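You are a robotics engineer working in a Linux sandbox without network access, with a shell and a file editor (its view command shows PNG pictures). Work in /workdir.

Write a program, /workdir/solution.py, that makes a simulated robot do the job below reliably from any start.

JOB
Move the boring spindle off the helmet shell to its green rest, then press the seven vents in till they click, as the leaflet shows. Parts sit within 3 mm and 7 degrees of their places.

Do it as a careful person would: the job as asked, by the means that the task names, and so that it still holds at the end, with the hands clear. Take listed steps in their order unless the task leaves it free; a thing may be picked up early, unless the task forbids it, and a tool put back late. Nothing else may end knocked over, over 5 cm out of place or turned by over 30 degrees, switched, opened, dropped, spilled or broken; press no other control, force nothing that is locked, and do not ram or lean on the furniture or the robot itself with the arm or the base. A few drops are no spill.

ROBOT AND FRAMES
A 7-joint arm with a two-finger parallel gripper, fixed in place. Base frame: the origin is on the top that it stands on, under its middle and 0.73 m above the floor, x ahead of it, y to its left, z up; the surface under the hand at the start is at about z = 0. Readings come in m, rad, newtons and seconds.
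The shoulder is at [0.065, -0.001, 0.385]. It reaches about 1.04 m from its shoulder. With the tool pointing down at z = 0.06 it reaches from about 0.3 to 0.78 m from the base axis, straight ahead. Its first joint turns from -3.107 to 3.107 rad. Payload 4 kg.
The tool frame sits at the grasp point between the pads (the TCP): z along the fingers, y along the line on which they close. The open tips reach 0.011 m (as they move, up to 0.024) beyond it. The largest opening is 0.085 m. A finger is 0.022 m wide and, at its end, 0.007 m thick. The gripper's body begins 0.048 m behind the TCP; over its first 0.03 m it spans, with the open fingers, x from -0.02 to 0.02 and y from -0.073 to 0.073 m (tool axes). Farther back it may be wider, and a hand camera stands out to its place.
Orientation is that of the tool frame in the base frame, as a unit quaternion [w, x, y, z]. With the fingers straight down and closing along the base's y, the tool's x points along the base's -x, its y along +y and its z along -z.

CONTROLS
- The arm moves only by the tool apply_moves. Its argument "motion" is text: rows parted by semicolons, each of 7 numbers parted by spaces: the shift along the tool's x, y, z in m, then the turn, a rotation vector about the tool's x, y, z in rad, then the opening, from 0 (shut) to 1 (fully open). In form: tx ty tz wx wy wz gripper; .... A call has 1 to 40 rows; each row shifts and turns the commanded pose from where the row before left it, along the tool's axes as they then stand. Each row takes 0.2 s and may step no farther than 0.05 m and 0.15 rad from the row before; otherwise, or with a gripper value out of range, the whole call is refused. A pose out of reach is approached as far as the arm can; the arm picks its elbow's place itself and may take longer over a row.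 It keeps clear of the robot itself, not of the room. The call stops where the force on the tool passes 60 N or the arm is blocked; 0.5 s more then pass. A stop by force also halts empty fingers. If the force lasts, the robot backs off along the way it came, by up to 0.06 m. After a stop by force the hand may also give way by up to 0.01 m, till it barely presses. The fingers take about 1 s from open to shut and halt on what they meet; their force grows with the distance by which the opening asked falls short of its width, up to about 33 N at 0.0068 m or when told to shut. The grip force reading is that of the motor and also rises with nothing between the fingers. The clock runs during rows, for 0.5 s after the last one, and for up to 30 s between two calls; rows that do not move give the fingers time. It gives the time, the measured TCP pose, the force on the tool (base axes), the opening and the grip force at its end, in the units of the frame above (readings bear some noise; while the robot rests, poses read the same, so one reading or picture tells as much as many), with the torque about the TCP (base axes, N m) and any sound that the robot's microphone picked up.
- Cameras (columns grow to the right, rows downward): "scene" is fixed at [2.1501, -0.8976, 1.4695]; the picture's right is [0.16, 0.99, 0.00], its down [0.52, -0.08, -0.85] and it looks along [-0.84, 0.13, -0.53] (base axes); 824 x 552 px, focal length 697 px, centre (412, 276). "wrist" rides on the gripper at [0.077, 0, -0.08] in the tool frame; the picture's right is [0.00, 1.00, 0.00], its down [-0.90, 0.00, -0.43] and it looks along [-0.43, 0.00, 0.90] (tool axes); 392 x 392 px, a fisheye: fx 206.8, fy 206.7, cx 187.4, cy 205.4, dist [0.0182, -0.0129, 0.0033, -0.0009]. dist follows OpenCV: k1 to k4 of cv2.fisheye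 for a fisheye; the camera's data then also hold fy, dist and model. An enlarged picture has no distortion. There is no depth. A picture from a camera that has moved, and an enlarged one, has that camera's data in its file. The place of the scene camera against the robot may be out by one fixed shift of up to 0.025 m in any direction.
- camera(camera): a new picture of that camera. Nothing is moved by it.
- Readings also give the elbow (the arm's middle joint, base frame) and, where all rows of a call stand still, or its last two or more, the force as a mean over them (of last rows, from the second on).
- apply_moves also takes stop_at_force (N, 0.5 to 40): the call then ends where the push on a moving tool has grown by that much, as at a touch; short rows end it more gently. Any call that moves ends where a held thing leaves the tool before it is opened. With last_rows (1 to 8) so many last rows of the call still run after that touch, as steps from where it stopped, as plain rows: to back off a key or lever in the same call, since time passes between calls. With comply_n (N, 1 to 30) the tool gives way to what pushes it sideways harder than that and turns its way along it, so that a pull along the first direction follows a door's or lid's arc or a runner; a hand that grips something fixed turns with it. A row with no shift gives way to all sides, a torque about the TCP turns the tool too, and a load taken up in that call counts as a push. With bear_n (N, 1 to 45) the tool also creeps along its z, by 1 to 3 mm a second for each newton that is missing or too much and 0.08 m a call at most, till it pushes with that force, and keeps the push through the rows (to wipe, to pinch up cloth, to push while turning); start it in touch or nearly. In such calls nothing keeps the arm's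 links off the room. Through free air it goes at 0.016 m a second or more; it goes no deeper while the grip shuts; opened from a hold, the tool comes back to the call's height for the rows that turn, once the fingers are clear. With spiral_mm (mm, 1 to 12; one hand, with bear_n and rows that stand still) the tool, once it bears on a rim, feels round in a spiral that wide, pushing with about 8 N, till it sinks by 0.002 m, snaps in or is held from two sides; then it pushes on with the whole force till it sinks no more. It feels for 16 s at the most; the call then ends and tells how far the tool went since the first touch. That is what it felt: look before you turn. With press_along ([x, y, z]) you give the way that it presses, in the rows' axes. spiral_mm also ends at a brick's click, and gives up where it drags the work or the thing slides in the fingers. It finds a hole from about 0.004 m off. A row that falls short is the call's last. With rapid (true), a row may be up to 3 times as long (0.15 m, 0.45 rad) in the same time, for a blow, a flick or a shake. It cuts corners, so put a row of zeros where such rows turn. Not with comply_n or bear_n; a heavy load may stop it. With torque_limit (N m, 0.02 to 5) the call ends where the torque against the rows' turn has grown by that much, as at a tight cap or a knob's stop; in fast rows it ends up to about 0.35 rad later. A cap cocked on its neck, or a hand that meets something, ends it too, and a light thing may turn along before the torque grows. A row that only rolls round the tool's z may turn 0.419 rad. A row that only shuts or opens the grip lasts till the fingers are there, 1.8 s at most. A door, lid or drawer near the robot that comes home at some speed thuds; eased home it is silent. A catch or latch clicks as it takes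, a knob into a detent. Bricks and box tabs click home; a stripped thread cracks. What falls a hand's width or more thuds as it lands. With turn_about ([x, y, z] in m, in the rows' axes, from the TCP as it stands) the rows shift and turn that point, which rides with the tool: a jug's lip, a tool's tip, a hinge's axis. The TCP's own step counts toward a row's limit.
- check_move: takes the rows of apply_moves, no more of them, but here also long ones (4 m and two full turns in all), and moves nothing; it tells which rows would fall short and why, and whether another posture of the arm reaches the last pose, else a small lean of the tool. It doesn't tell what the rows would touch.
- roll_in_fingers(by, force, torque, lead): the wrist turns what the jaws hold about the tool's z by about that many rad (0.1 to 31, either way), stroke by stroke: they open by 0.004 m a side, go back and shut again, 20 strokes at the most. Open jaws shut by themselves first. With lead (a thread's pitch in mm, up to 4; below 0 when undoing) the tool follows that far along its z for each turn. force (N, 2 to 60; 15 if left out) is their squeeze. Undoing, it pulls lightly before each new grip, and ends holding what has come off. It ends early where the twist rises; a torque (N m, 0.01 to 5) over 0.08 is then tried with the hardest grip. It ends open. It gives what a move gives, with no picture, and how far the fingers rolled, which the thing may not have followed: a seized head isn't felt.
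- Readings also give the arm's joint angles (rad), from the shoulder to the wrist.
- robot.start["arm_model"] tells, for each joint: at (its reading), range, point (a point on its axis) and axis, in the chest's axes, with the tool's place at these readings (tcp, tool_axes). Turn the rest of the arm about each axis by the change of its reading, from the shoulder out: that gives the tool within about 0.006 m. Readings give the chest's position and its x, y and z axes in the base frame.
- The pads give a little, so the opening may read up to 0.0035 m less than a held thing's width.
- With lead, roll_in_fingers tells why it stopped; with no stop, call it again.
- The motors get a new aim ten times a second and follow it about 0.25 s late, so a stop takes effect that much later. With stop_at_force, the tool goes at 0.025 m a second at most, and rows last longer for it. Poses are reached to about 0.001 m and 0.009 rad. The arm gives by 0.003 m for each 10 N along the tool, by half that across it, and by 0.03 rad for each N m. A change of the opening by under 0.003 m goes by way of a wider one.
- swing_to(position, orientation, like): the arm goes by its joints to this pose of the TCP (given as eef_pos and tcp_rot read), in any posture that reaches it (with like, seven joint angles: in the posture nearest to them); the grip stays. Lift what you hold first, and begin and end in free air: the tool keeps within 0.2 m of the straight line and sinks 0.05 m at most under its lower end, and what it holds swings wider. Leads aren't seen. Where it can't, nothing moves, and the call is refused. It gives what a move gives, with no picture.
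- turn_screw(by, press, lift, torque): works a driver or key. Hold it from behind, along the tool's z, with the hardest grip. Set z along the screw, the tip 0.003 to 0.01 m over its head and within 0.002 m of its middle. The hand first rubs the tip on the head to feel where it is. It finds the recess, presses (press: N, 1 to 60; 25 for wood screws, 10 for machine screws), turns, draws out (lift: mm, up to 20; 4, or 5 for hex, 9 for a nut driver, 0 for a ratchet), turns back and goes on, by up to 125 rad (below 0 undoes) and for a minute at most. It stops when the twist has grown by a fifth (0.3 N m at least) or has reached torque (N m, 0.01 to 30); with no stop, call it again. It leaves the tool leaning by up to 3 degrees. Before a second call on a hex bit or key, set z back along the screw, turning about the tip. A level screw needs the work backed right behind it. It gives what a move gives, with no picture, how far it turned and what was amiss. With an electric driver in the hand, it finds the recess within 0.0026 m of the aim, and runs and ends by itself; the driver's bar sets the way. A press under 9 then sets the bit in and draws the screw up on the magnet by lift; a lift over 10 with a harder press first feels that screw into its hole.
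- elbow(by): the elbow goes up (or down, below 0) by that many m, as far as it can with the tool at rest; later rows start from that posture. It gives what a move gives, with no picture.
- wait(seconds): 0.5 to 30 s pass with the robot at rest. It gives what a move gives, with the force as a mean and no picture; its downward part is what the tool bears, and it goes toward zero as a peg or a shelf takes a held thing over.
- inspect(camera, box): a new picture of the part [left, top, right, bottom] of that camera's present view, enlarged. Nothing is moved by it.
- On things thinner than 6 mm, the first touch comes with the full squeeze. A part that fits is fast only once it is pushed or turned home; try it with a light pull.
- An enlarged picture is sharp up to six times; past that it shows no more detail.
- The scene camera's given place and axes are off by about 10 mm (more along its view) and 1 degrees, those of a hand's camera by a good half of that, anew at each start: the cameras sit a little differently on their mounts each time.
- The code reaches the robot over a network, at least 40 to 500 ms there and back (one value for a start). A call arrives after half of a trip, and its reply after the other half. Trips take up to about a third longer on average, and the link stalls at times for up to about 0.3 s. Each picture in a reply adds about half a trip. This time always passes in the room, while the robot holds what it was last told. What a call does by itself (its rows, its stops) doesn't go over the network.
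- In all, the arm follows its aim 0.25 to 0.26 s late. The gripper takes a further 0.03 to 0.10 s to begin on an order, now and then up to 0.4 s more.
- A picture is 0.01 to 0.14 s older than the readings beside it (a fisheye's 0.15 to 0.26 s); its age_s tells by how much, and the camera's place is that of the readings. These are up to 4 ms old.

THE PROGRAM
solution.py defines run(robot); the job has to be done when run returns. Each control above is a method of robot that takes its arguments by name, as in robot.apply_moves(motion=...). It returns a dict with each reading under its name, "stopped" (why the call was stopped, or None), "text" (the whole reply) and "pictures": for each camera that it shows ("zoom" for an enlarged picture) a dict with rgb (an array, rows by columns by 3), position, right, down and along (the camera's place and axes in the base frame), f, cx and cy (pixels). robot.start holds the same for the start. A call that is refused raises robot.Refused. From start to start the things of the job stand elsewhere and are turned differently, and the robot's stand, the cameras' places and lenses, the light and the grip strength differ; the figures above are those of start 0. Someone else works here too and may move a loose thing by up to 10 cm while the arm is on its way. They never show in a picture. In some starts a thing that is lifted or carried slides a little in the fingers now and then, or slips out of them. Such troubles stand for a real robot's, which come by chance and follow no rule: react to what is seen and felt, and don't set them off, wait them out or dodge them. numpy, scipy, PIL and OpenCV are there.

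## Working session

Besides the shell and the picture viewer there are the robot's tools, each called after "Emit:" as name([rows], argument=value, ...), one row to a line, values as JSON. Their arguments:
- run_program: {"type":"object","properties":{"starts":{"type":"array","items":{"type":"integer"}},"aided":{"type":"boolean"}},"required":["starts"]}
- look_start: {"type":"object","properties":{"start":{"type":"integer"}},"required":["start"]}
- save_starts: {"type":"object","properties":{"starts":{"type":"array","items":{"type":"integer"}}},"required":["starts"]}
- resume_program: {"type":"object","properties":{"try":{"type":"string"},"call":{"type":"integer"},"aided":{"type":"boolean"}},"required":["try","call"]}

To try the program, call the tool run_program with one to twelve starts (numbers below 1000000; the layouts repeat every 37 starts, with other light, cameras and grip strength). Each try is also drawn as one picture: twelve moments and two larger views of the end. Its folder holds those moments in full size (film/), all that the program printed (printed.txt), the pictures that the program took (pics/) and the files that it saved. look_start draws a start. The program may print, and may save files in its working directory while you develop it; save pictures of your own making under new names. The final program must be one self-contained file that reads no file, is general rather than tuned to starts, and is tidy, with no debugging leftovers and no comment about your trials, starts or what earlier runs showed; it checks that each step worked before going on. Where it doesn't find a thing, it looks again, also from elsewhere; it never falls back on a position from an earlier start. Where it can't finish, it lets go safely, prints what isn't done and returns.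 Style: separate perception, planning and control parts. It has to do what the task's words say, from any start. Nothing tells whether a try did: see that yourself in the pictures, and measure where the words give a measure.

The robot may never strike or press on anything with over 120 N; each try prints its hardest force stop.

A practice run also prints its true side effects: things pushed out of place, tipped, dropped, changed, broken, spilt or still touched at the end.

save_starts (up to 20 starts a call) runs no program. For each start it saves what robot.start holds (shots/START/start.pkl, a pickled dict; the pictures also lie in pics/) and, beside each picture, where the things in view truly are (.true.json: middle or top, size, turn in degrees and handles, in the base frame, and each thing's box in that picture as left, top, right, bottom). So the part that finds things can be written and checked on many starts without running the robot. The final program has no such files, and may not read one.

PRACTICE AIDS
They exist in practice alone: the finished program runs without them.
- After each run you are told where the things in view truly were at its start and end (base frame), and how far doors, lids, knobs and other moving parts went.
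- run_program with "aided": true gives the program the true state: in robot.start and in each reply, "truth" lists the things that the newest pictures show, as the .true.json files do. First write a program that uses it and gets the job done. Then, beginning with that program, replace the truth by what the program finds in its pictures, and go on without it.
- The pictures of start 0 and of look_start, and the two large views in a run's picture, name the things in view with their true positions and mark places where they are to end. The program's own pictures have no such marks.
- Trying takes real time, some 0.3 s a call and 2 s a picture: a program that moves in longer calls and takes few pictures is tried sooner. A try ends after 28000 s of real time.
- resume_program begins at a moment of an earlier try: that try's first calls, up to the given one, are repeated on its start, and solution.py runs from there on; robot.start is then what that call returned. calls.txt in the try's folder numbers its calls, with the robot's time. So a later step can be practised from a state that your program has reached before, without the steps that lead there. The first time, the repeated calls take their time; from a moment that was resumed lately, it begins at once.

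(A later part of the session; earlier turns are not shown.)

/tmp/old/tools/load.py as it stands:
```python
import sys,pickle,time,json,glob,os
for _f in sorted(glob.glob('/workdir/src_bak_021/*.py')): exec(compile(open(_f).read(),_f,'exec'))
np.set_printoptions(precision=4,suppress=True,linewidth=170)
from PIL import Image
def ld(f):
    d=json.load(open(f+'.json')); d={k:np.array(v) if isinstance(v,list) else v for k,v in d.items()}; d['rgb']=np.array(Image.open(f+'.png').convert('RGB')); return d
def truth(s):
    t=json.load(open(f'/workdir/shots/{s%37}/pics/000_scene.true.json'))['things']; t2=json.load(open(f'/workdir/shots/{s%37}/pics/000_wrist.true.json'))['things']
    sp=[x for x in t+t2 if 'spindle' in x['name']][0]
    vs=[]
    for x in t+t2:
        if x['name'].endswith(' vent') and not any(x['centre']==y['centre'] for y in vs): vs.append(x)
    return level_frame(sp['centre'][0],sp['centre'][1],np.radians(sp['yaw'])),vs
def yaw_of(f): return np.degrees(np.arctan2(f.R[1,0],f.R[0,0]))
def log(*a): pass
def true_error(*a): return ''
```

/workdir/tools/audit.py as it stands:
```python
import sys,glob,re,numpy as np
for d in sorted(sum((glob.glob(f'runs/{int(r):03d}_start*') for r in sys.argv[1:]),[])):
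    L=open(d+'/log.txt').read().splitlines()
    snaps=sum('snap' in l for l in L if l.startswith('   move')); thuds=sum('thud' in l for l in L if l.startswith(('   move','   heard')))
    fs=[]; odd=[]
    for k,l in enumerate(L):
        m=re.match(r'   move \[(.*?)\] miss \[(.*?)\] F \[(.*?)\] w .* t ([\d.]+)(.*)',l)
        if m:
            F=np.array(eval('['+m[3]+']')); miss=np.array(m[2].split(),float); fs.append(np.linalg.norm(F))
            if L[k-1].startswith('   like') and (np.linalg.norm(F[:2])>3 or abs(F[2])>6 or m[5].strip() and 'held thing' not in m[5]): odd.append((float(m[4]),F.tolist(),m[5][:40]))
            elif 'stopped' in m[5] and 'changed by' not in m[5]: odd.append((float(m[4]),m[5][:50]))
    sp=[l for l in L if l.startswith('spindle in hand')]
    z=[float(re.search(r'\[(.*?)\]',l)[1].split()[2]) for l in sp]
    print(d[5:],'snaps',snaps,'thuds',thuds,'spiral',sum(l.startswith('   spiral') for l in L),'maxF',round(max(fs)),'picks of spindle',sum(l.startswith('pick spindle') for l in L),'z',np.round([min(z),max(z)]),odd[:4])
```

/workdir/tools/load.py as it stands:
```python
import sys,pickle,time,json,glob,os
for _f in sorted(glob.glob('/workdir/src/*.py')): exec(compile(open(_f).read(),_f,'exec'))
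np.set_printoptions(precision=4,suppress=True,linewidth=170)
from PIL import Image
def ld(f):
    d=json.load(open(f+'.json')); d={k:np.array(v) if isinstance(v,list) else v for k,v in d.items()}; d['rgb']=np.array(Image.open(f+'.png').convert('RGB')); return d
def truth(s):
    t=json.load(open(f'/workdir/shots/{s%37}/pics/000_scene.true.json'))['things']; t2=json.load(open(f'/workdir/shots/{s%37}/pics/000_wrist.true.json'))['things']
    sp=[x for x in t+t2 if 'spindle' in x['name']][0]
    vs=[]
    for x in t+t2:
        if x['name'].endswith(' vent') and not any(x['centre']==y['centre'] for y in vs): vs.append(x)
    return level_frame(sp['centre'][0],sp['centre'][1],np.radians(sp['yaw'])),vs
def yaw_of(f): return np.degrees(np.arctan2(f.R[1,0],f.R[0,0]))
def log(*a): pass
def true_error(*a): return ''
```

Emit:
run_program(starts=[101,102,109,86,92,95,73,70,27,6,81,76])

```text
start 101: the program ran to its end; ended at 604 s after 404 calls; force stops 0; side effects: none; picture: runs/040_start101/film.png
truly, at the start (base frame, m): boring spindle middle [0.453, 0.01, 0.242], turned -45.0 degrees; red vent middle [0.195, 0.133, 0.021], turned 84.0 degrees; blue vent middle [0.425, -0.295, 0.011], turned 58.0 degrees; yellow vent middle [0.152, 0.17, 0.021], turned 43.0 degrees; yellow vent middle [0.533, -0.353, 0.012], turned 107.0 degrees; blue vent middle [0.33, 0.165, 0.022], turned 22.0 degrees; red vent middle [0.739, -0.081, 0.021], turned 21.0 degrees; white vent middle [0.266, 0.263, 0.021], turned 142.0 degrees; helmet shell jig middle [0.478, -0.014, 0.095], turned -45.0 degrees; shell vent kit board middle [0.462, -0.005, 0.011], turned -45.0 degrees
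truly, at the end (base frame, m): boring spindle middle [0.649, -0.065, 0.206], turned -45.0 degrees; red vent middle [0.514, -0.006, 0.168], turned -121.0 degrees; blue vent middle [0.49, 0.048, 0.168], turned 127.0 degrees; yellow vent middle [0.39, 0.027, 0.168], turned 53.0 degrees; yellow vent middle [0.436, 0.07, 0.168], turned -92.0 degrees; blue vent middle [0.417, -0.025, 0.169], turned -59.0 degrees; red vent middle [0.467, -0.046, 0.169], turned 31.0 degrees; white vent middle [0.453, 0.01, 0.183], turned -45.0 degrees; helmet shell jig middle [0.478, -0.014, 0.095], turned -45.0 degrees; shell vent kit board middle [0.462, -0.005, 0.011], turned -45.0 degrees
calibrated [0.4527 0.0106 0.    ] -44.93986448566441
put down [ 0.499  -0.3323  0.0165] [-0.  0.  1.]
SETBACK what was held slipped out of the fingers
put down [ 0.499  -0.3323  0.0165] [0. 0. 1.]
put down [ 0.4282 -0.2616  0.013 ] [-0.7064 -0.7078 -0.    ]
put down [ 0.4282 -0.2616  0.0165] [ 0. -0.  1.]
Done: the spindle is on its rest and the seven vents have clicked in.

start 102: the program ran to its end; ended at 552 s after 387 calls; force stops 0; side effects: none; picture: runs/040_start102/film.png
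truly, at the start (base frame, m): boring spindle middle [0.263, 0.327, 0.242], turned 0.0 degrees; red vent middle [-0.004, 0.234, 0.021], turned 159.0 degrees; blue vent middle [0.644, 0.402, 0.021], turned -75.0 degrees; yellow vent middle [0.005, 0.458, 0.021], turned 167.0 degrees; yellow vent middle [0.591, 0.245, 0.021], turned 3.0 degrees; blue vent middle [-0.013, 0.399, 0.022], turned 90.0 degrees; red vent middle [0.343, 0.142, 0.011], turned 39.0 degrees; white vent middle [-0.014, 0.312, 0.021], turned -85.0 degrees; helmet shell jig middle [0.297, 0.328, 0.095], turned 0.0 degrees; shell vent kit board middle [0.28, 0.323, 0.011], turned 0.0 degrees
truly, at the end (base frame, m): boring spindle middle [0.455, 0.413, 0.206], turned 0.0 degrees; red vent middle [0.318, 0.359, 0.169], turned -44.0 degrees; blue vent middle [0.262, 0.276, 0.169], turned 20.0 degrees; yellow vent middle [0.209, 0.358, 0.168], turned 159.0 degrees; yellow vent middle [0.207, 0.295, 0.169], turned -132.0 degrees; blue vent middle [0.263, 0.381, 0.168], turned 160.0 degrees; red vent middle [0.312, 0.298, 0.169], turned 90.0 degrees; white vent middle [0.264, 0.327, 0.183], turned 124.0 degrees; helmet shell jig middle [0.298, 0.328, 0.095], turned 0.0 degrees; shell vent kit board middle [0.28, 0.323, 0.011], turned 0.0 degrees
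calibrated [0.2634 0.3273 0.    ] -0.05703545786977553
SETBACK the vent has been moved
SETBACK what was held slipped out of the fingers
put down [0.4384 0.2671 0.0275] [ 0. -0. -1.]
put down [0.4633 0.2421 0.034 ] [ 0.7078  0.7064 -0.    ]
put down [0.4633 0.2421 0.0365] [ 0. -0.  1.]
Done: the spindle is on its rest and the seven vents have clicked in.

start 109: the program ran to its end; ended at 627 s after 361 calls; force stops 0; side effects: none; picture: runs/040_start109/film.png
truly, at the start (base frame, m): boring spindle middle [0.488, -0.026, 0.242], turned -45.0 degrees; red vent middle [0.293, 0.166, 0.021], turned 169.0 degrees; blue vent middle [0.683, -0.303, 0.021], turned -131.0 degrees; yellow vent middle [0.402, 0.161, 0.021], turned 83.0 degrees; yellow vent middle [0.468, -0.269, 0.011], turned -155.0 degrees; blue vent middle [0.205, 0.092, 0.021], turned 153.0 degrees; red vent middle [0.647, -0.347, 0.021], turned 137.0 degrees; white vent middle [0.253, 0.106, 0.022], turned -133.0 degrees
truly, at the end (base frame, m): boring spindle middle [0.684, -0.1, 0.206], turned -45.0 degrees; red vent middle [0.549, -0.042, 0.168], turned 135.0 degrees; blue vent middle [0.452, -0.061, 0.169], turned 140.0 degrees; yellow vent middle [0.426, -0.009, 0.168], turned -50.0 degrees; yellow vent middle [0.472, 0.034, 0.169], turned -146.0 degrees; blue vent middle [0.526, 0.013, 0.168], turned -34.0 degrees; red vent middle [0.502, -0.081, 0.168], turned 94.0 degrees; white vent middle [0.488, -0.026, 0.183], turned -44.0 degrees; helmet shell jig middle [0.513, -0.049, 0.095], turned -45.0 degrees; shell vent kit board middle [0.497, -0.04, 0.011], turned -45.0 degrees
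calibrated [ 0.4881 -0.0255  0.    ] -44.9576110848229
SETBACK what was held slipped out of the fingers
put down [ 0.4459 -0.2801  0.0165] [0. 0. 1.]
Done: the spindle is on its rest and the seven vents have clicked in.

start 86: the program ran to its end; ended at 1185 s after 645 calls; force stops 0; side effects: vent0 on the floor; picture: runs/040_start86/film.png
truly, at the start (base frame, m): boring spindle middle [0.413, 0.277, 0.242], turned 0.0 degrees; red vent middle [0.158, 0.076, 0.012], turned 1.0 degrees; blue vent middle [0.536, 0.074, 0.011], turned -102.0 degrees; yellow vent middle [0.199, 0.091, 0.011], turned -9.0 degrees; yellow vent middle [0.457, 0.073, 0.011], turned -82.0 degrees; blue vent middle [0.41, 0.504, 0.011], turned -148.0 degrees; red vent middle [0.694, 0.392, 0.021], turned 85.0 degrees; white vent middle [0.366, 0.098, 0.011], turned 79.0 degrees; helmet shell jig middle [0.447, 0.278, 0.095], turned 0.0 degrees; shell vent kit board middle [0.43, 0.273, 0.011], turned 0.0 degrees
truly, at the end (base frame, m): boring spindle middle [0.605, 0.363, 0.206], turned 1.0 degrees; red vent middle [1.011, -0.548, -0.718], turned -75.0 degrees; blue vent middle [0.412, 0.227, 0.169], turned -179.0 degrees; yellow vent middle [0.357, 0.245, 0.168], turned -43.0 degrees; yellow vent middle [0.359, 0.308, 0.168], turned -50.0 degrees; blue vent middle [0.413, 0.331, 0.168], turned 37.0 degrees; red vent middle [0.462, 0.248, 0.169], turned 106.0 degrees; white vent middle [0.413, 0.277, 0.183], turned -107.0 degrees; shell vent leaflet middle [0.114, 0.551, 0.133], turned 1.0 degrees
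calibrated [0.4128 0.2777 0.    ] 0.16672133024671337
put down [0.4635 0.0679 0.013 ] [-0.705  -0.7092  0.    ]
SETBACK what was held slipped out of the fingers
put down [0.4635 0.0679 0.0165] [-0. -0.  1.]
SETBACK what was held slipped out of the fingers
SETBACK what was held slipped out of the fingers
put down [0.5385 0.0681 0.013 ] [-1.     -0.0029 -0.    ]
put down [0.5135 0.068  0.013 ] [ 0.0029 -1.     -0.    ]
put down [0.5135 0.068  0.0165] [-0.  0.  1.]
put down [0.5135 0.068  0.013 ] [ 0.0029 -1.      0.    ]
SETBACK what was held slipped out of the fingers
Stopped, as no red vent was found. Not done: red vent.

start 92: the program ran to its end; ended at 453 s after 323 calls; force stops 0; side effects: none; picture: runs/040_start92/film.png
truly, at the start (base frame, m): boring spindle middle [0.488, -0.026, 0.242], turned -45.0 degrees; red vent middle [0.305, -0.122, 0.011], turned -50.0 degrees; blue vent middle [0.467, -0.317, 0.011], turned 14.0 degrees; yellow vent middle [0.573, 0.17, 0.011], turned -86.0 degrees; yellow vent middle [0.748, -0.314, 0.021], turned -132.0 degrees; blue vent middle [0.368, -0.186, 0.011], turned 116.0 degrees; red vent middle [0.779, -0.175, 0.021], turned 43.0 degrees; white vent middle [0.202, -0.01, 0.011], turned -148.0 degrees; helmet shell jig middle [0.513, -0.049, 0.095], turned -45.0 degrees
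truly, at the end (base frame, m): boring spindle middle [0.684, -0.1, 0.206], turned -45.0 degrees; red vent middle [0.549, -0.041, 0.168], turned 159.0 degrees; blue vent middle [0.525, 0.013, 0.168], turned 157.0 degrees; yellow vent middle [0.426, -0.009, 0.168], turned -44.0 degrees; yellow vent middle [0.472, 0.034, 0.168], turned -47.0 degrees; blue vent middle [0.452, -0.061, 0.168], turned 149.0 degrees; red vent middle [0.502, -0.081, 0.169], turned -34.0 degrees; white vent middle [0.488, -0.026, 0.183], turned 146.0 degrees; helmet shell jig middle [0.513, -0.049, 0.095], turned -45.0 degrees; shell vent kit board middle [0.497, -0.04, 0.011], turned -45.0 degrees
calibrated [ 0.4882 -0.0251  0.    ] -44.99777966600741
put down [ 0.4458 -0.2797  0.013 ] [-0.7071 -0.7071  0.    ]
put down [ 0.4281 -0.262   0.0165] [0. 0. 1.]
Done: the spindle is on its rest and the seven vents have clicked in.

start 95: the program ran to its end; ended at 769 s after 490 calls; force stops 0; side effects: none; picture: runs/040_start95/film.png
truly, at the start (base frame, m): boring spindle middle [0.413, 0.327, 0.242], turned 0.0 degrees; red vent middle [0.428, 0.166, 0.021], turned -4.0 degrees; blue vent middle [0.497, 0.172, 0.021], turned 174.0 degrees; yellow vent middle [0.285, 0.165, 0.021], turned 9.0 degrees; yellow vent middle [0.638, 0.17, 0.021], turned -112.0 degrees; blue vent middle [0.152, 0.237, 0.021], turned -14.0 degrees; red vent middle [0.75, 0.352, 0.021], turned 173.0 degrees; white vent middle [0.358, 0.104, 0.011], turned -8.0 degrees
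truly, at the end (base frame, m): boring spindle middle [0.605, 0.413, 0.206], turned 0.0 degrees; red vent middle [0.462, 0.298, 0.168], turned -41.0 degrees; blue vent middle [0.412, 0.276, 0.169], turned 144.0 degrees; yellow vent middle [0.359, 0.358, 0.169], turned 41.0 degrees; yellow vent middle [0.357, 0.295, 0.168], turned 158.0 degrees; blue vent middle [0.413, 0.381, 0.169], turned -43.0 degrees; red vent middle [0.467, 0.359, 0.169], turned -158.0 degrees; white vent middle [0.413, 0.327, 0.183], turned -132.0 degrees; helmet shell jig middle [0.447, 0.328, 0.095], turned 0.0 degrees; shell vent kit board middle [0.43, 0.323, 0.011], turned 0.0 degrees
calibrated [0.4129 0.3272 0.    ] 0.049547548446945026
put down [0.4881 0.0923 0.013 ] [ 0.7065  0.7077 -0.    ]
put down [0.5131 0.0923 0.0165] [-0. -0.  1.]
SETBACK what was held slipped out of the fingers
put down [0.1128 0.442  0.023 ] [1.     0.0009 0.    ]
SETBACK what was held slipped out of the fingers
SETBACK the blue vent lies where it cannot be gripped
SETBACK there was no free way to go
SETBACK the blue vent lies where it cannot be gripped
SETBACK what was held slipped out of the fingers
put down [0.0878 0.4419 0.023 ] [-0.7065 -0.7077  0.    ]
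put down [0.0878 0.4419 0.0265] [0. 0. 1.]
Done: the spindle is on its rest and the seven vents have clicked in.

start 73: the program ran to its end; ended at 655 s after 389 calls; force stops 0; side effects: none; picture: runs/040_start73/film.png
truly, at the start (base frame, m): boring spindle middle [0.417, 0.045, 0.242], turned -45.0 degrees; red vent middle [0.342, -0.11, 0.021], turned 21.0 degrees; blue vent middle [0.643, 0.131, 0.011], turned -155.0 degrees; yellow vent middle [0.373, -0.175, 0.011], turned -19.0 degrees; blue vent middle [0.221, 0.305, 0.021], turned -48.0 degrees; red vent middle [0.699, -0.209, 0.021], turned -152.0 degrees; white vent middle [0.358, 0.264, 0.022], turned 87.0 degrees
truly, at the end (base frame, m): boring spindle middle [0.614, -0.03, 0.206], turned -45.0 degrees; red vent middle [0.478, 0.029, 0.168], turned -141.0 degrees; blue vent middle [0.455, 0.084, 0.168], turned 8.0 degrees; yellow vent middle [0.401, 0.105, 0.168], turned 144.0 degrees; yellow vent middle [0.355, 0.062, 0.168], turned -51.0 degrees; blue vent middle [0.381, 0.01, 0.169], turned -118.0 degrees; red vent middle [0.431, -0.01, 0.168], turned 135.0 degrees; white vent middle [0.417, 0.045, 0.183], turned 61.0 degrees; helmet shell jig middle [0.442, 0.022, 0.095], turned -45.0 degrees; shell vent kit board middle [0.426, 0.03, 0.011], turned -45.0 degrees
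calibrated [0.4177 0.0462 0.    ] -44.94768899343174
SETBACK what was held slipped out of the fingers
put down [ 0.4992 -0.1552  0.0275] [-0.  0. -1.]
put down [ 0.4992 -0.1552  0.033 ] [1.     0.0009 0.    ]
put down [ 0.4992 -0.1552  0.0365] [0. 0. 1.]
Done: the spindle is on its rest and the seven vents have clicked in.

start 70: the program ran to its end; ended at 540 s after 384 calls; force stops 0; side effects: none; picture: runs/040_start70/film.png
truly, at the start (base frame, m): boring spindle middle [0.364, 0.327, 0.242], turned 0.0 degrees; red vent middle [0.412, 0.127, 0.011], turned -130.0 degrees; blue vent middle [0.676, 0.187, 0.021], turned -49.0 degrees; yellow vent middle [0.04, 0.391, 0.021], turned 2.0 degrees; yellow vent middle [0.648, 0.405, 0.021], turned 128.0 degrees; blue vent middle [0.086, 0.342, 0.021], turned 58.0 degrees; red vent middle [0.755, 0.305, 0.021], turned -80.0 degrees; white vent middle [0.097, 0.266, 0.021], turned 43.0 degrees
truly, at the end (base frame, m): boring spindle middle [0.555, 0.413, 0.206], turned 0.0 degrees; red vent middle [0.418, 0.358, 0.168], turned -100.0 degrees; blue vent middle [0.363, 0.276, 0.168], turned -126.0 degrees; yellow vent middle [0.309, 0.358, 0.169], turned 174.0 degrees; blue vent middle [0.363, 0.381, 0.168], turned -2.0 degrees; red vent middle [0.412, 0.298, 0.169], turned -134.0 degrees; white vent middle [0.364, 0.327, 0.183], turned 0.0 degrees; helmet shell jig middle [0.398, 0.328, 0.095], turned 0.0 degrees; shell vent kit board middle [0.38, 0.323, 0.011], turned 0.0 degrees
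calibrated [0.3626 0.327  0.    ] -0.060968801712584
put down [0.4873 0.1169 0.013 ] [-0.7079 -0.7064  0.    ]
SETBACK what was held slipped out of the fingers
put down [0.5625 0.2418 0.033 ] [-0.7079 -0.7064 -0.    ]
put down [0.5375 0.2418 0.0365] [-0.  0.  1.]
Done: the spindle is on its rest and the seven vents have clicked in.

start 27: the program ran to its end; ended at 559 s after 384 calls; force stops 0; side effects: none; picture: runs/040_start27/film.png
truly, at the start (base frame, m): boring spindle middle [0.453, 0.01, 0.242], turned -45.0 degrees; red vent middle [0.195, 0.133, 0.021], turned 84.0 degrees; blue vent middle [0.425, -0.295, 0.011], turned 58.0 degrees; yellow vent middle [0.152, 0.17, 0.021], turned 43.0 degrees; yellow vent middle [0.533, -0.353, 0.012], turned 107.0 degrees; blue vent middle [0.33, 0.165, 0.022], turned 22.0 degrees; red vent middle [0.739, -0.081, 0.021], turned 21.0 degrees; white vent middle [0.266, 0.263, 0.021], turned 142.0 degrees; helmet shell jig middle [0.478, -0.014, 0.095], turned -45.0 degrees
truly, at the end (base frame, m): boring spindle middle [0.649, -0.065, 0.206], turned -46.0 degrees; red vent middle [0.513, -0.006, 0.168], turned -117.0 degrees; blue vent middle [0.49, 0.048, 0.168], turned 141.0 degrees; yellow vent middle [0.39, 0.027, 0.169], turned 46.0 degrees; yellow vent middle [0.436, 0.07, 0.169], turned -67.0 degrees; blue vent middle [0.416, -0.025, 0.169], turned -61.0 degrees; red vent middle [0.467, -0.046, 0.169], turned 35.0 degrees; white vent middle [0.453, 0.01, 0.183], turned -59.0 degrees; helmet shell jig middle [0.478, -0.014, 0.095], turned -45.0 degrees; shell vent kit board middle [0.462, -0.005, 0.011], turned -45.0 degrees
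calibrated [0.4526 0.0104 0.    ] -44.860541292504884
SETBACK what was held slipped out of the fingers
put down [ 0.4994 -0.3324  0.0165] [-0.  0.  1.]
put down [ 0.4286 -0.2619  0.013 ] [-0.7054 -0.7088  0.    ]
put down [ 0.4286 -0.2619  0.0165] [ 0. -0.  1.]
Done: the spindle is on its rest and the seven vents have clicked in.

start 6: the program ran to its end; ended at 611 s after 350 calls; force stops 0; side effects: none; picture: runs/040_start6/film.png
truly, at the start (base frame, m): boring spindle middle [0.453, 0.01, 0.242], turned -45.0 degrees; red vent middle [0.299, 0.248, 0.022], turned -140.0 degrees; blue vent middle [0.532, -0.402, 0.011], turned 9.0 degrees; yellow vent middle [0.335, 0.313, 0.021], turned -108.0 degrees; yellow vent middle [0.67, 0.03, 0.011], turned 160.0 degrees; blue vent middle [0.164, 0.088, 0.021], turned 129.0 degrees; red vent middle [0.729, -0.228, 0.021], turned -85.0 degrees; white vent middle [0.569, 0.134, 0.011], turned -165.0 degrees
truly, at the end (base frame, m): boring spindle middle [0.649, -0.065, 0.206], turned -45.0 degrees; red vent middle [0.514, -0.006, 0.169], turned -77.0 degrees; blue vent middle [0.491, 0.048, 0.169], turned 142.0 degrees; yellow vent middle [0.39, 0.027, 0.168], turned 89.0 degrees; yellow vent middle [0.436, 0.07, 0.168], turned 163.0 degrees; blue vent middle [0.416, -0.025, 0.169], turned 142.0 degrees; red vent middle [0.467, -0.046, 0.169], turned -160.0 degrees; white vent middle [0.453, 0.01, 0.183], turned 160.0 degrees; helmet shell jig middle [0.478, -0.014, 0.095], turned -45.0 degrees; shell vent kit board middle [0.462, -0.005, 0.011], turned -45.0 degrees
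calibrated [0.4532 0.0097 0.    ] -44.96746244748205
put down [ 0.4463 -0.2802  0.013 ] [-0.7067 -0.7075 -0.    ]
put down [ 0.4286 -0.2625  0.0165] [-0. -0.  1.]
put down [0.2692 0.2854 0.0265] [ 0. -0.  1.]
Done: the spindle is on its rest and the seven vents have clicked in.

start 81: the program ran to its end; ended at 426 s after 298 calls; force stops 0; side effects: none; picture: runs/040_start81/film.png
truly, at the start (base frame, m): boring spindle middle [0.364, 0.327, 0.242], turned 0.0 degrees; red vent middle [0.046, 0.405, 0.021], turned 19.0 degrees; blue vent middle [0.688, 0.138, 0.011], turned 76.0 degrees; yellow vent middle [0.044, 0.451, 0.021], turned 71.0 degrees; yellow vent middle [0.697, 0.262, 0.021], turned 11.0 degrees; blue vent middle [0.332, 0.5, 0.011], turned 39.0 degrees; red vent middle [0.615, 0.125, 0.012], turned 160.0 degrees; white vent middle [0.321, 0.142, 0.011], turned 137.0 degrees; helmet shell jig middle [0.398, 0.328, 0.095], turned 0.0 degrees; shell vent leaflet middle [0.04, 0.595, 0.133], turned 0.0 degrees
truly, at the end (base frame, m): boring spindle middle [0.555, 0.413, 0.206], turned 0.0 degrees; red vent middle [0.412, 0.298, 0.168], turned 45.0 degrees; blue vent middle [0.362, 0.276, 0.169], turned 20.0 degrees; yellow vent middle [0.309, 0.358, 0.168], turned 13.0 degrees; yellow vent middle [0.307, 0.295, 0.168], turned -136.0 degrees; blue vent middle [0.363, 0.381, 0.169], turned 27.0 degrees; red vent middle [0.418, 0.358, 0.169], turned -39.0 degrees; white vent middle [0.363, 0.327, 0.183], turned 160.0 degrees; helmet shell jig middle [0.398, 0.328, 0.095], turned 0.0 degrees; shell vent kit board middle [0.38, 0.323, 0.011], turned 0.0 degrees
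calibrated [0.3631 0.3262 0.    ] 0.02586227498279167
put down [0.5632 0.0913 0.0165] [0. 0. 1.]
Done: the spindle is on its rest and the seven vents have clicked in.

start 76: the program ran to its end; ended at 488 s after 291 calls; force stops 0; side effects: none; picture: runs/040_start76/film.png
truly, at the start (base frame, m): boring spindle middle [0.364, 0.327, 0.242], turned 0.0 degrees; red vent middle [0.183, 0.146, 0.011], turned -15.0 degrees; blue vent middle [0.734, 0.216, 0.021], turned 133.0 degrees; yellow vent middle [0.068, 0.395, 0.021], turned 80.0 degrees; yellow vent middle [0.465, 0.145, 0.011], turned 169.0 degrees; blue vent middle [0.085, 0.311, 0.022], turned -93.0 degrees; red vent middle [0.721, 0.292, 0.021], turned -128.0 degrees; white vent middle [0.307, 0.142, 0.011], turned 120.0 degrees; helmet shell jig middle [0.398, 0.328, 0.095], turned 0.0 degrees; shell vent kit board middle [0.38, 0.323, 0.011], turned 0.0 degrees
truly, at the end (base frame, m): boring spindle middle [0.556, 0.413, 0.206], turned 0.0 degrees; red vent middle [0.417, 0.359, 0.169], turned 132.0 degrees; blue vent middle [0.363, 0.277, 0.168], turned 65.0 degrees; yellow vent middle [0.307, 0.295, 0.168], turned 115.0 degrees; yellow vent middle [0.309, 0.358, 0.168], turned -143.0 degrees; blue vent middle [0.363, 0.381, 0.168], turned 134.0 degrees; red vent middle [0.413, 0.298, 0.169], turned -162.0 degrees; white vent middle [0.364, 0.327, 0.183], turned 58.0 degrees; helmet shell jig middle [0.398, 0.328, 0.095], turned 0.0 degrees; shell vent kit board middle [0.38, 0.323, 0.011], turned 0.0 degrees
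calibrated [0.3631 0.3272 0.    ] -0.052497320129818704
put down [0.0632 0.4425 0.0265] [0. 0. 1.]
Done: the spindle is on its rest and the seven vents have clicked in.
```

```bash
cd /workdir; python tools/slips.py 40 | cut -c1-200; python tools/audit.py 040 | cut -c1-260; grep -h -B1 "left the tool" runs/040_*/log.txt | grep "left the tool" | cut -c1-300; ls runs/040_start86/pics | wc -l
```

```text
040_start86    504 at [ 0.1  -0.21  0.03] axis z -1.0 roll 0.00 down 1.00 [-0.  0. 21.] -> (array([ 0.11, -0.2 ]), np.float64(-1.0), 'd 0.01')
040_start101   250 at [ 0.33 -0.23  0.05] axis z 1.0 roll 0.03 down 0.94 [ 7.  1. 21.] -> (array([ 0.29, -0.21]), np.float64(-0.0), 'd 0.04')
040_start109   329 at [ 0.16 -0.17  0.04] axis z 0.5 roll 0.00 down 0.87 [-1. -0. 16.] -> (array([ 0.17, -0.21]), np.float64(0.0), 'd 0.04')
040_start95    469 at [-0.32  0.12  0.06] axis z 1.0 roll 0.07 down 0.59 [ 0. -0. 20.] -> (array([-0.32,  0.17]), np.float64(0.0), 'd 0.05')
040_start102   302 at [-0.36  0.05  0.07] axis z 1.0 roll 0.12 down 0.76 [ 1.  0. 18.] -> (array([-0.4 ,  0.02]), np.float64(-1.0), 'd 0.05')
040_start86    310 at [ 0.08 -0.19  0.05] axis z 0.1 roll 0.51 down 0.58 [-4.  0. 19.] -> (array([ 0.04, -0.22]), np.float64(-0.0), 'd 0.06')
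040_start70    421 at [ 0.15 -0.12  0.08] axis z 0.9 roll 0.46 down 0.60 [ 0. -0. 18.] -> (array([ 0.19, -0.06]), np.float64(-1.0), 'd 0.07')
040_start95    560 at [-0.27 -0.05  0.07] axis z -0.1 roll 0.08 down 0.97 [-4.  2. 21.] -> (array([-0.34, -0.07]), np.float64(0.5), 'd 0.08')
040_start95    367 at [-0.25  0.04  0.11] axis z 0.9 roll 0.39 down 0.91 [-8.  1. 19.] -> (array([-0.32, -0.  ]), np.float64(-1.0), 'd 0.08')
040_start27    141 at [-0.17  0.08  0.11] axis z 1.0 roll 0.15 down 0.99 [-0.  0. 19.] -> (array([-0.27,  0.06]), np.float64(1.0), 'd 0.10')
040_start86    538 at [ 0.14 -0.12  0.1 ] axis z -0.5 roll 0.76 down 0.63 [-6.  0. 24.] -> (array([ 0.24, -0.2 ]), np.float64(0.7), 'd 0.12')
040_start73    135 at [-0.19  0.11  0.06] axis z 1.0 roll 0.06 down 0.99 [-0. -0. 19.] -> LOST?
040_start86    833 at [ 0.07 -0.16  0.06] axis z 0.6 roll 0.74 down 0.61 [ 0.  0. 18.] -> LOST?
13 slips 12 runs 83 seated
040_start101 snaps 7 thuds 0 spiral 0 maxF 17 picks of spindle 1 z [112. 113.] [(49.8, [0.4, 0.1, -6.3], ' '), (250.0, ' stopped in row 1: the held thing left the tool; t')]
040_start102 snaps 7 thuds 0 spiral 0 maxF 16 picks of spindle 1 z [112. 113.] []
040_start109 snaps 7 thuds 0 spiral 0 maxF 16 picks of spindle 1 z [114. 114.] [(328.8, ' stopped in row 1: the held thing left the tool; t')]
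040_start27 snaps 7 thuds 0 spiral 0 maxF 17 picks of spindle 1 z [128. 130.] []
040_start6 snaps 7 thuds 0 spiral 0 maxF 17 picks of spindle 1 z [112. 113.] []
040_start70 snaps 7 thuds 0 spiral 0 maxF 18 picks of spindle 1 z [111. 111.] []
040_start73 snaps 7 thuds 0 spiral 0 maxF 17 picks of spindle 1 z [113. 113.] [(134.7, ' stopped in row 4: the held thing left the tool; t')]
040_start76 snaps 7 thuds 0 spiral 0 maxF 15 picks of spindle 1 z [111. 115.] []
040_start81 snaps 7 thuds 0 spiral 0 maxF 15 picks of spindle 1 z [114. 114.] []
040_start86 snaps 6 thuds 1 spiral 0 maxF 18 picks of spindle 1 z [113. 113.] []
040_start92 snaps 7 thuds 0 spiral 0 maxF 15 picks of spindle 1 z [113. 114.] []
040_start95 snaps 7 thuds 0 spiral 0 maxF 13 picks of spindle 1 z [113. 113.] []
   move [ 0.5159 -0.3859  0.1186] miss [  1.6141  -1.1877 -48.6368] F [0.5, -0.4, 3.2] w 0.0203 asked 0.0207 gf 0.1 q [-0.6, 1.011, 0.412, 1.562, -1.103, 0.686, -1.463] t 250.0 stopped in row 1: the held thing left the tool; the commande
   move [-0.046   0.4424  0.0609] miss [-37.1064 -59.5218  20.0817] F [1.2, 0.7, 0.8] w 0.0195 asked 0.0202 gf 0.0 q [1.07, 1.117, -0.611, 1.826, -0.148, 0.616, 1.948] t 301.5 the held thing left the tool; the commanded pose is now the 
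   move [ 0.4829 -0.2552  0.1052] miss [ -0.4895  -0.1029 -48.966 ] F [0.3, -0.1, 0.9] w 0.021 asked 0.0211 gf 0.1 q [-0.26, 1.084, 0.023, 1.44, 0.522, 0.967, -2.484] t 328.8 stopped in row 1: the held thing left the tool; the commande
   move [0.4241 0.1746 0.1872] miss [-40.3829  16.4995 -61.1375] F [-0.9, -0.5, 0.1] w 0.0197 asked 0.0203 gf 0.1 q [0.225, 0.773, -0.627, 2.035, 0.925, 0.745, -0.862] t 141.2 the held thing left the tool; the commanded pose is now the 
   move [0.4981 0.1062 0.052 ] miss [20.6962 91.6975 38.9915] F [0.9, 0.3, 0.9] w 0.0205 asked 0.0203 gf 0.1 q [-0.031, 1.194, 0.031, 1.367, -0.857, 1.285, 2.004] t 420.6 the held thing left the tool; the commanded pose is now the 
   move [0.3609 0.2608 0.074 ] miss [ 0.0286 -1.6152  1.0293] F [0.4, 0.2, 0.5] w 0.0211 asked 0.0207 gf 0.0 q [0.07, 1.018, -0.85, 2.026, 1.166, 0.646, 1.037] t 134.7 stopped in row 4: the held thing left the tool; the commande
   move [0.4937 0.0903 0.069 ] miss [-10.1926  -7.872   -4.6308] F [-0.9, 0.4, 0.1] w 0.0196 asked 0.0203 gf 0.1 q [-0.464, 1.176, -0.045, 2.211, -1.887, 0.972, -2.159] t 310.3 the held thing left the tool; the commanded pose is now the 
   move [0.5136 0.0679 0.0537] miss [-0.3107 -0.2464  0.5334] F [0.1, -0.3, -0.2] w 0.0206 asked 0.0207 gf 0.0 q [0.476, 0.944, 0.501, 1.827, -0.771, 0.583, -1.262] t 504.1 the held thing left the tool; the commanded pose is now the 
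   move [0.5252 0.1292 0.1182] miss [18.8226  9.4125  0.8482] F [0.2, 0.2, 0.1] w 0.0203 asked 0.0207 gf 0.0 q [-0.192, 1.007, 0.044, 1.794, -1.264, 0.995, -2.21] t 537.5 the held thing left the tool; the commanded pose is now the 
   move [0.4833 0.1057 0.0749] miss [-2.8094  1.0852 -0.0889] F [-0.1, 0.3, 0.1] w 0.021 asked 0.0206 gf 0.1 q [-0.38, 1.1, -0.03, 2.105, -1.616, 0.895, -1.874] t 833.0 the held thing left the tool; the commanded pose is now the 
   move [0.1883 0.4536 0.1623] miss [-17.3586 -84.8108 -33.7549] F [-0.3, 1.0, 0.8] w 0.0195 asked 0.0201 gf 0.1 q [1.518, 0.887, 0.375, 1.625, -0.264, 1.121, -1.669] t 366.7 the held thing left the tool; the commanded pose is now the 
   move [0.1213 0.4277 0.0625] miss [-15.584    5.8739   8.5026] F [-0.2, -0.8, -0.1] w 0.0202 asked 0.0203 gf 0.0 q [0.843, 1.152, -0.047, 2.276, -2.032, 0.997, -2.705] t 468.8 the held thing left the tool; the commanded pose is now the 
   move [0.1404 0.282  0.0913] miss [-0.3912  0.3125 -0.2286] F [-0.5, 1.0, 0.5] w 0.0233 asked 0.0236 gf 0.0 q [0.969, 0.867, -0.661, 2.171, 1.009, 0.747, -0.024] t 559.5 the held thing left the tool; the commanded pose is now the 
366
```

```bash
cd /workdir && python tools/build.py final && cp solution.py final_041.py && python tools/lint.py; grep -c "#dbg" solution.py; grep -n "log(" solution.py | head; wc -l solution.py; md5sum solution.py; grep -n "open(" solution.py | head
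```

```text
2341 lines
unused run 2330
2341 lines; over 100: 0 over 110: 0
few blanks at 18 # ======================================
no docstring: []
0
350:        misfit = abs(np.log(pixels * picture.pixel_size(place) / width))
416:    rgb = np.log(picture.plane(disc.centre, a, b, np.arange(-n - m, n + m + 1) * step) + 20)
538:        image = cv2.GaussianBlur(np.log(patch.rgb + 30), (0, 0), blur)
1605:    return vantages(world, now, eyes[useful], circle(8), -2 * np.log(gains[useful, None]))
2341 solution.py
06a029d32207724de741db04a833fe38  solution.py
```

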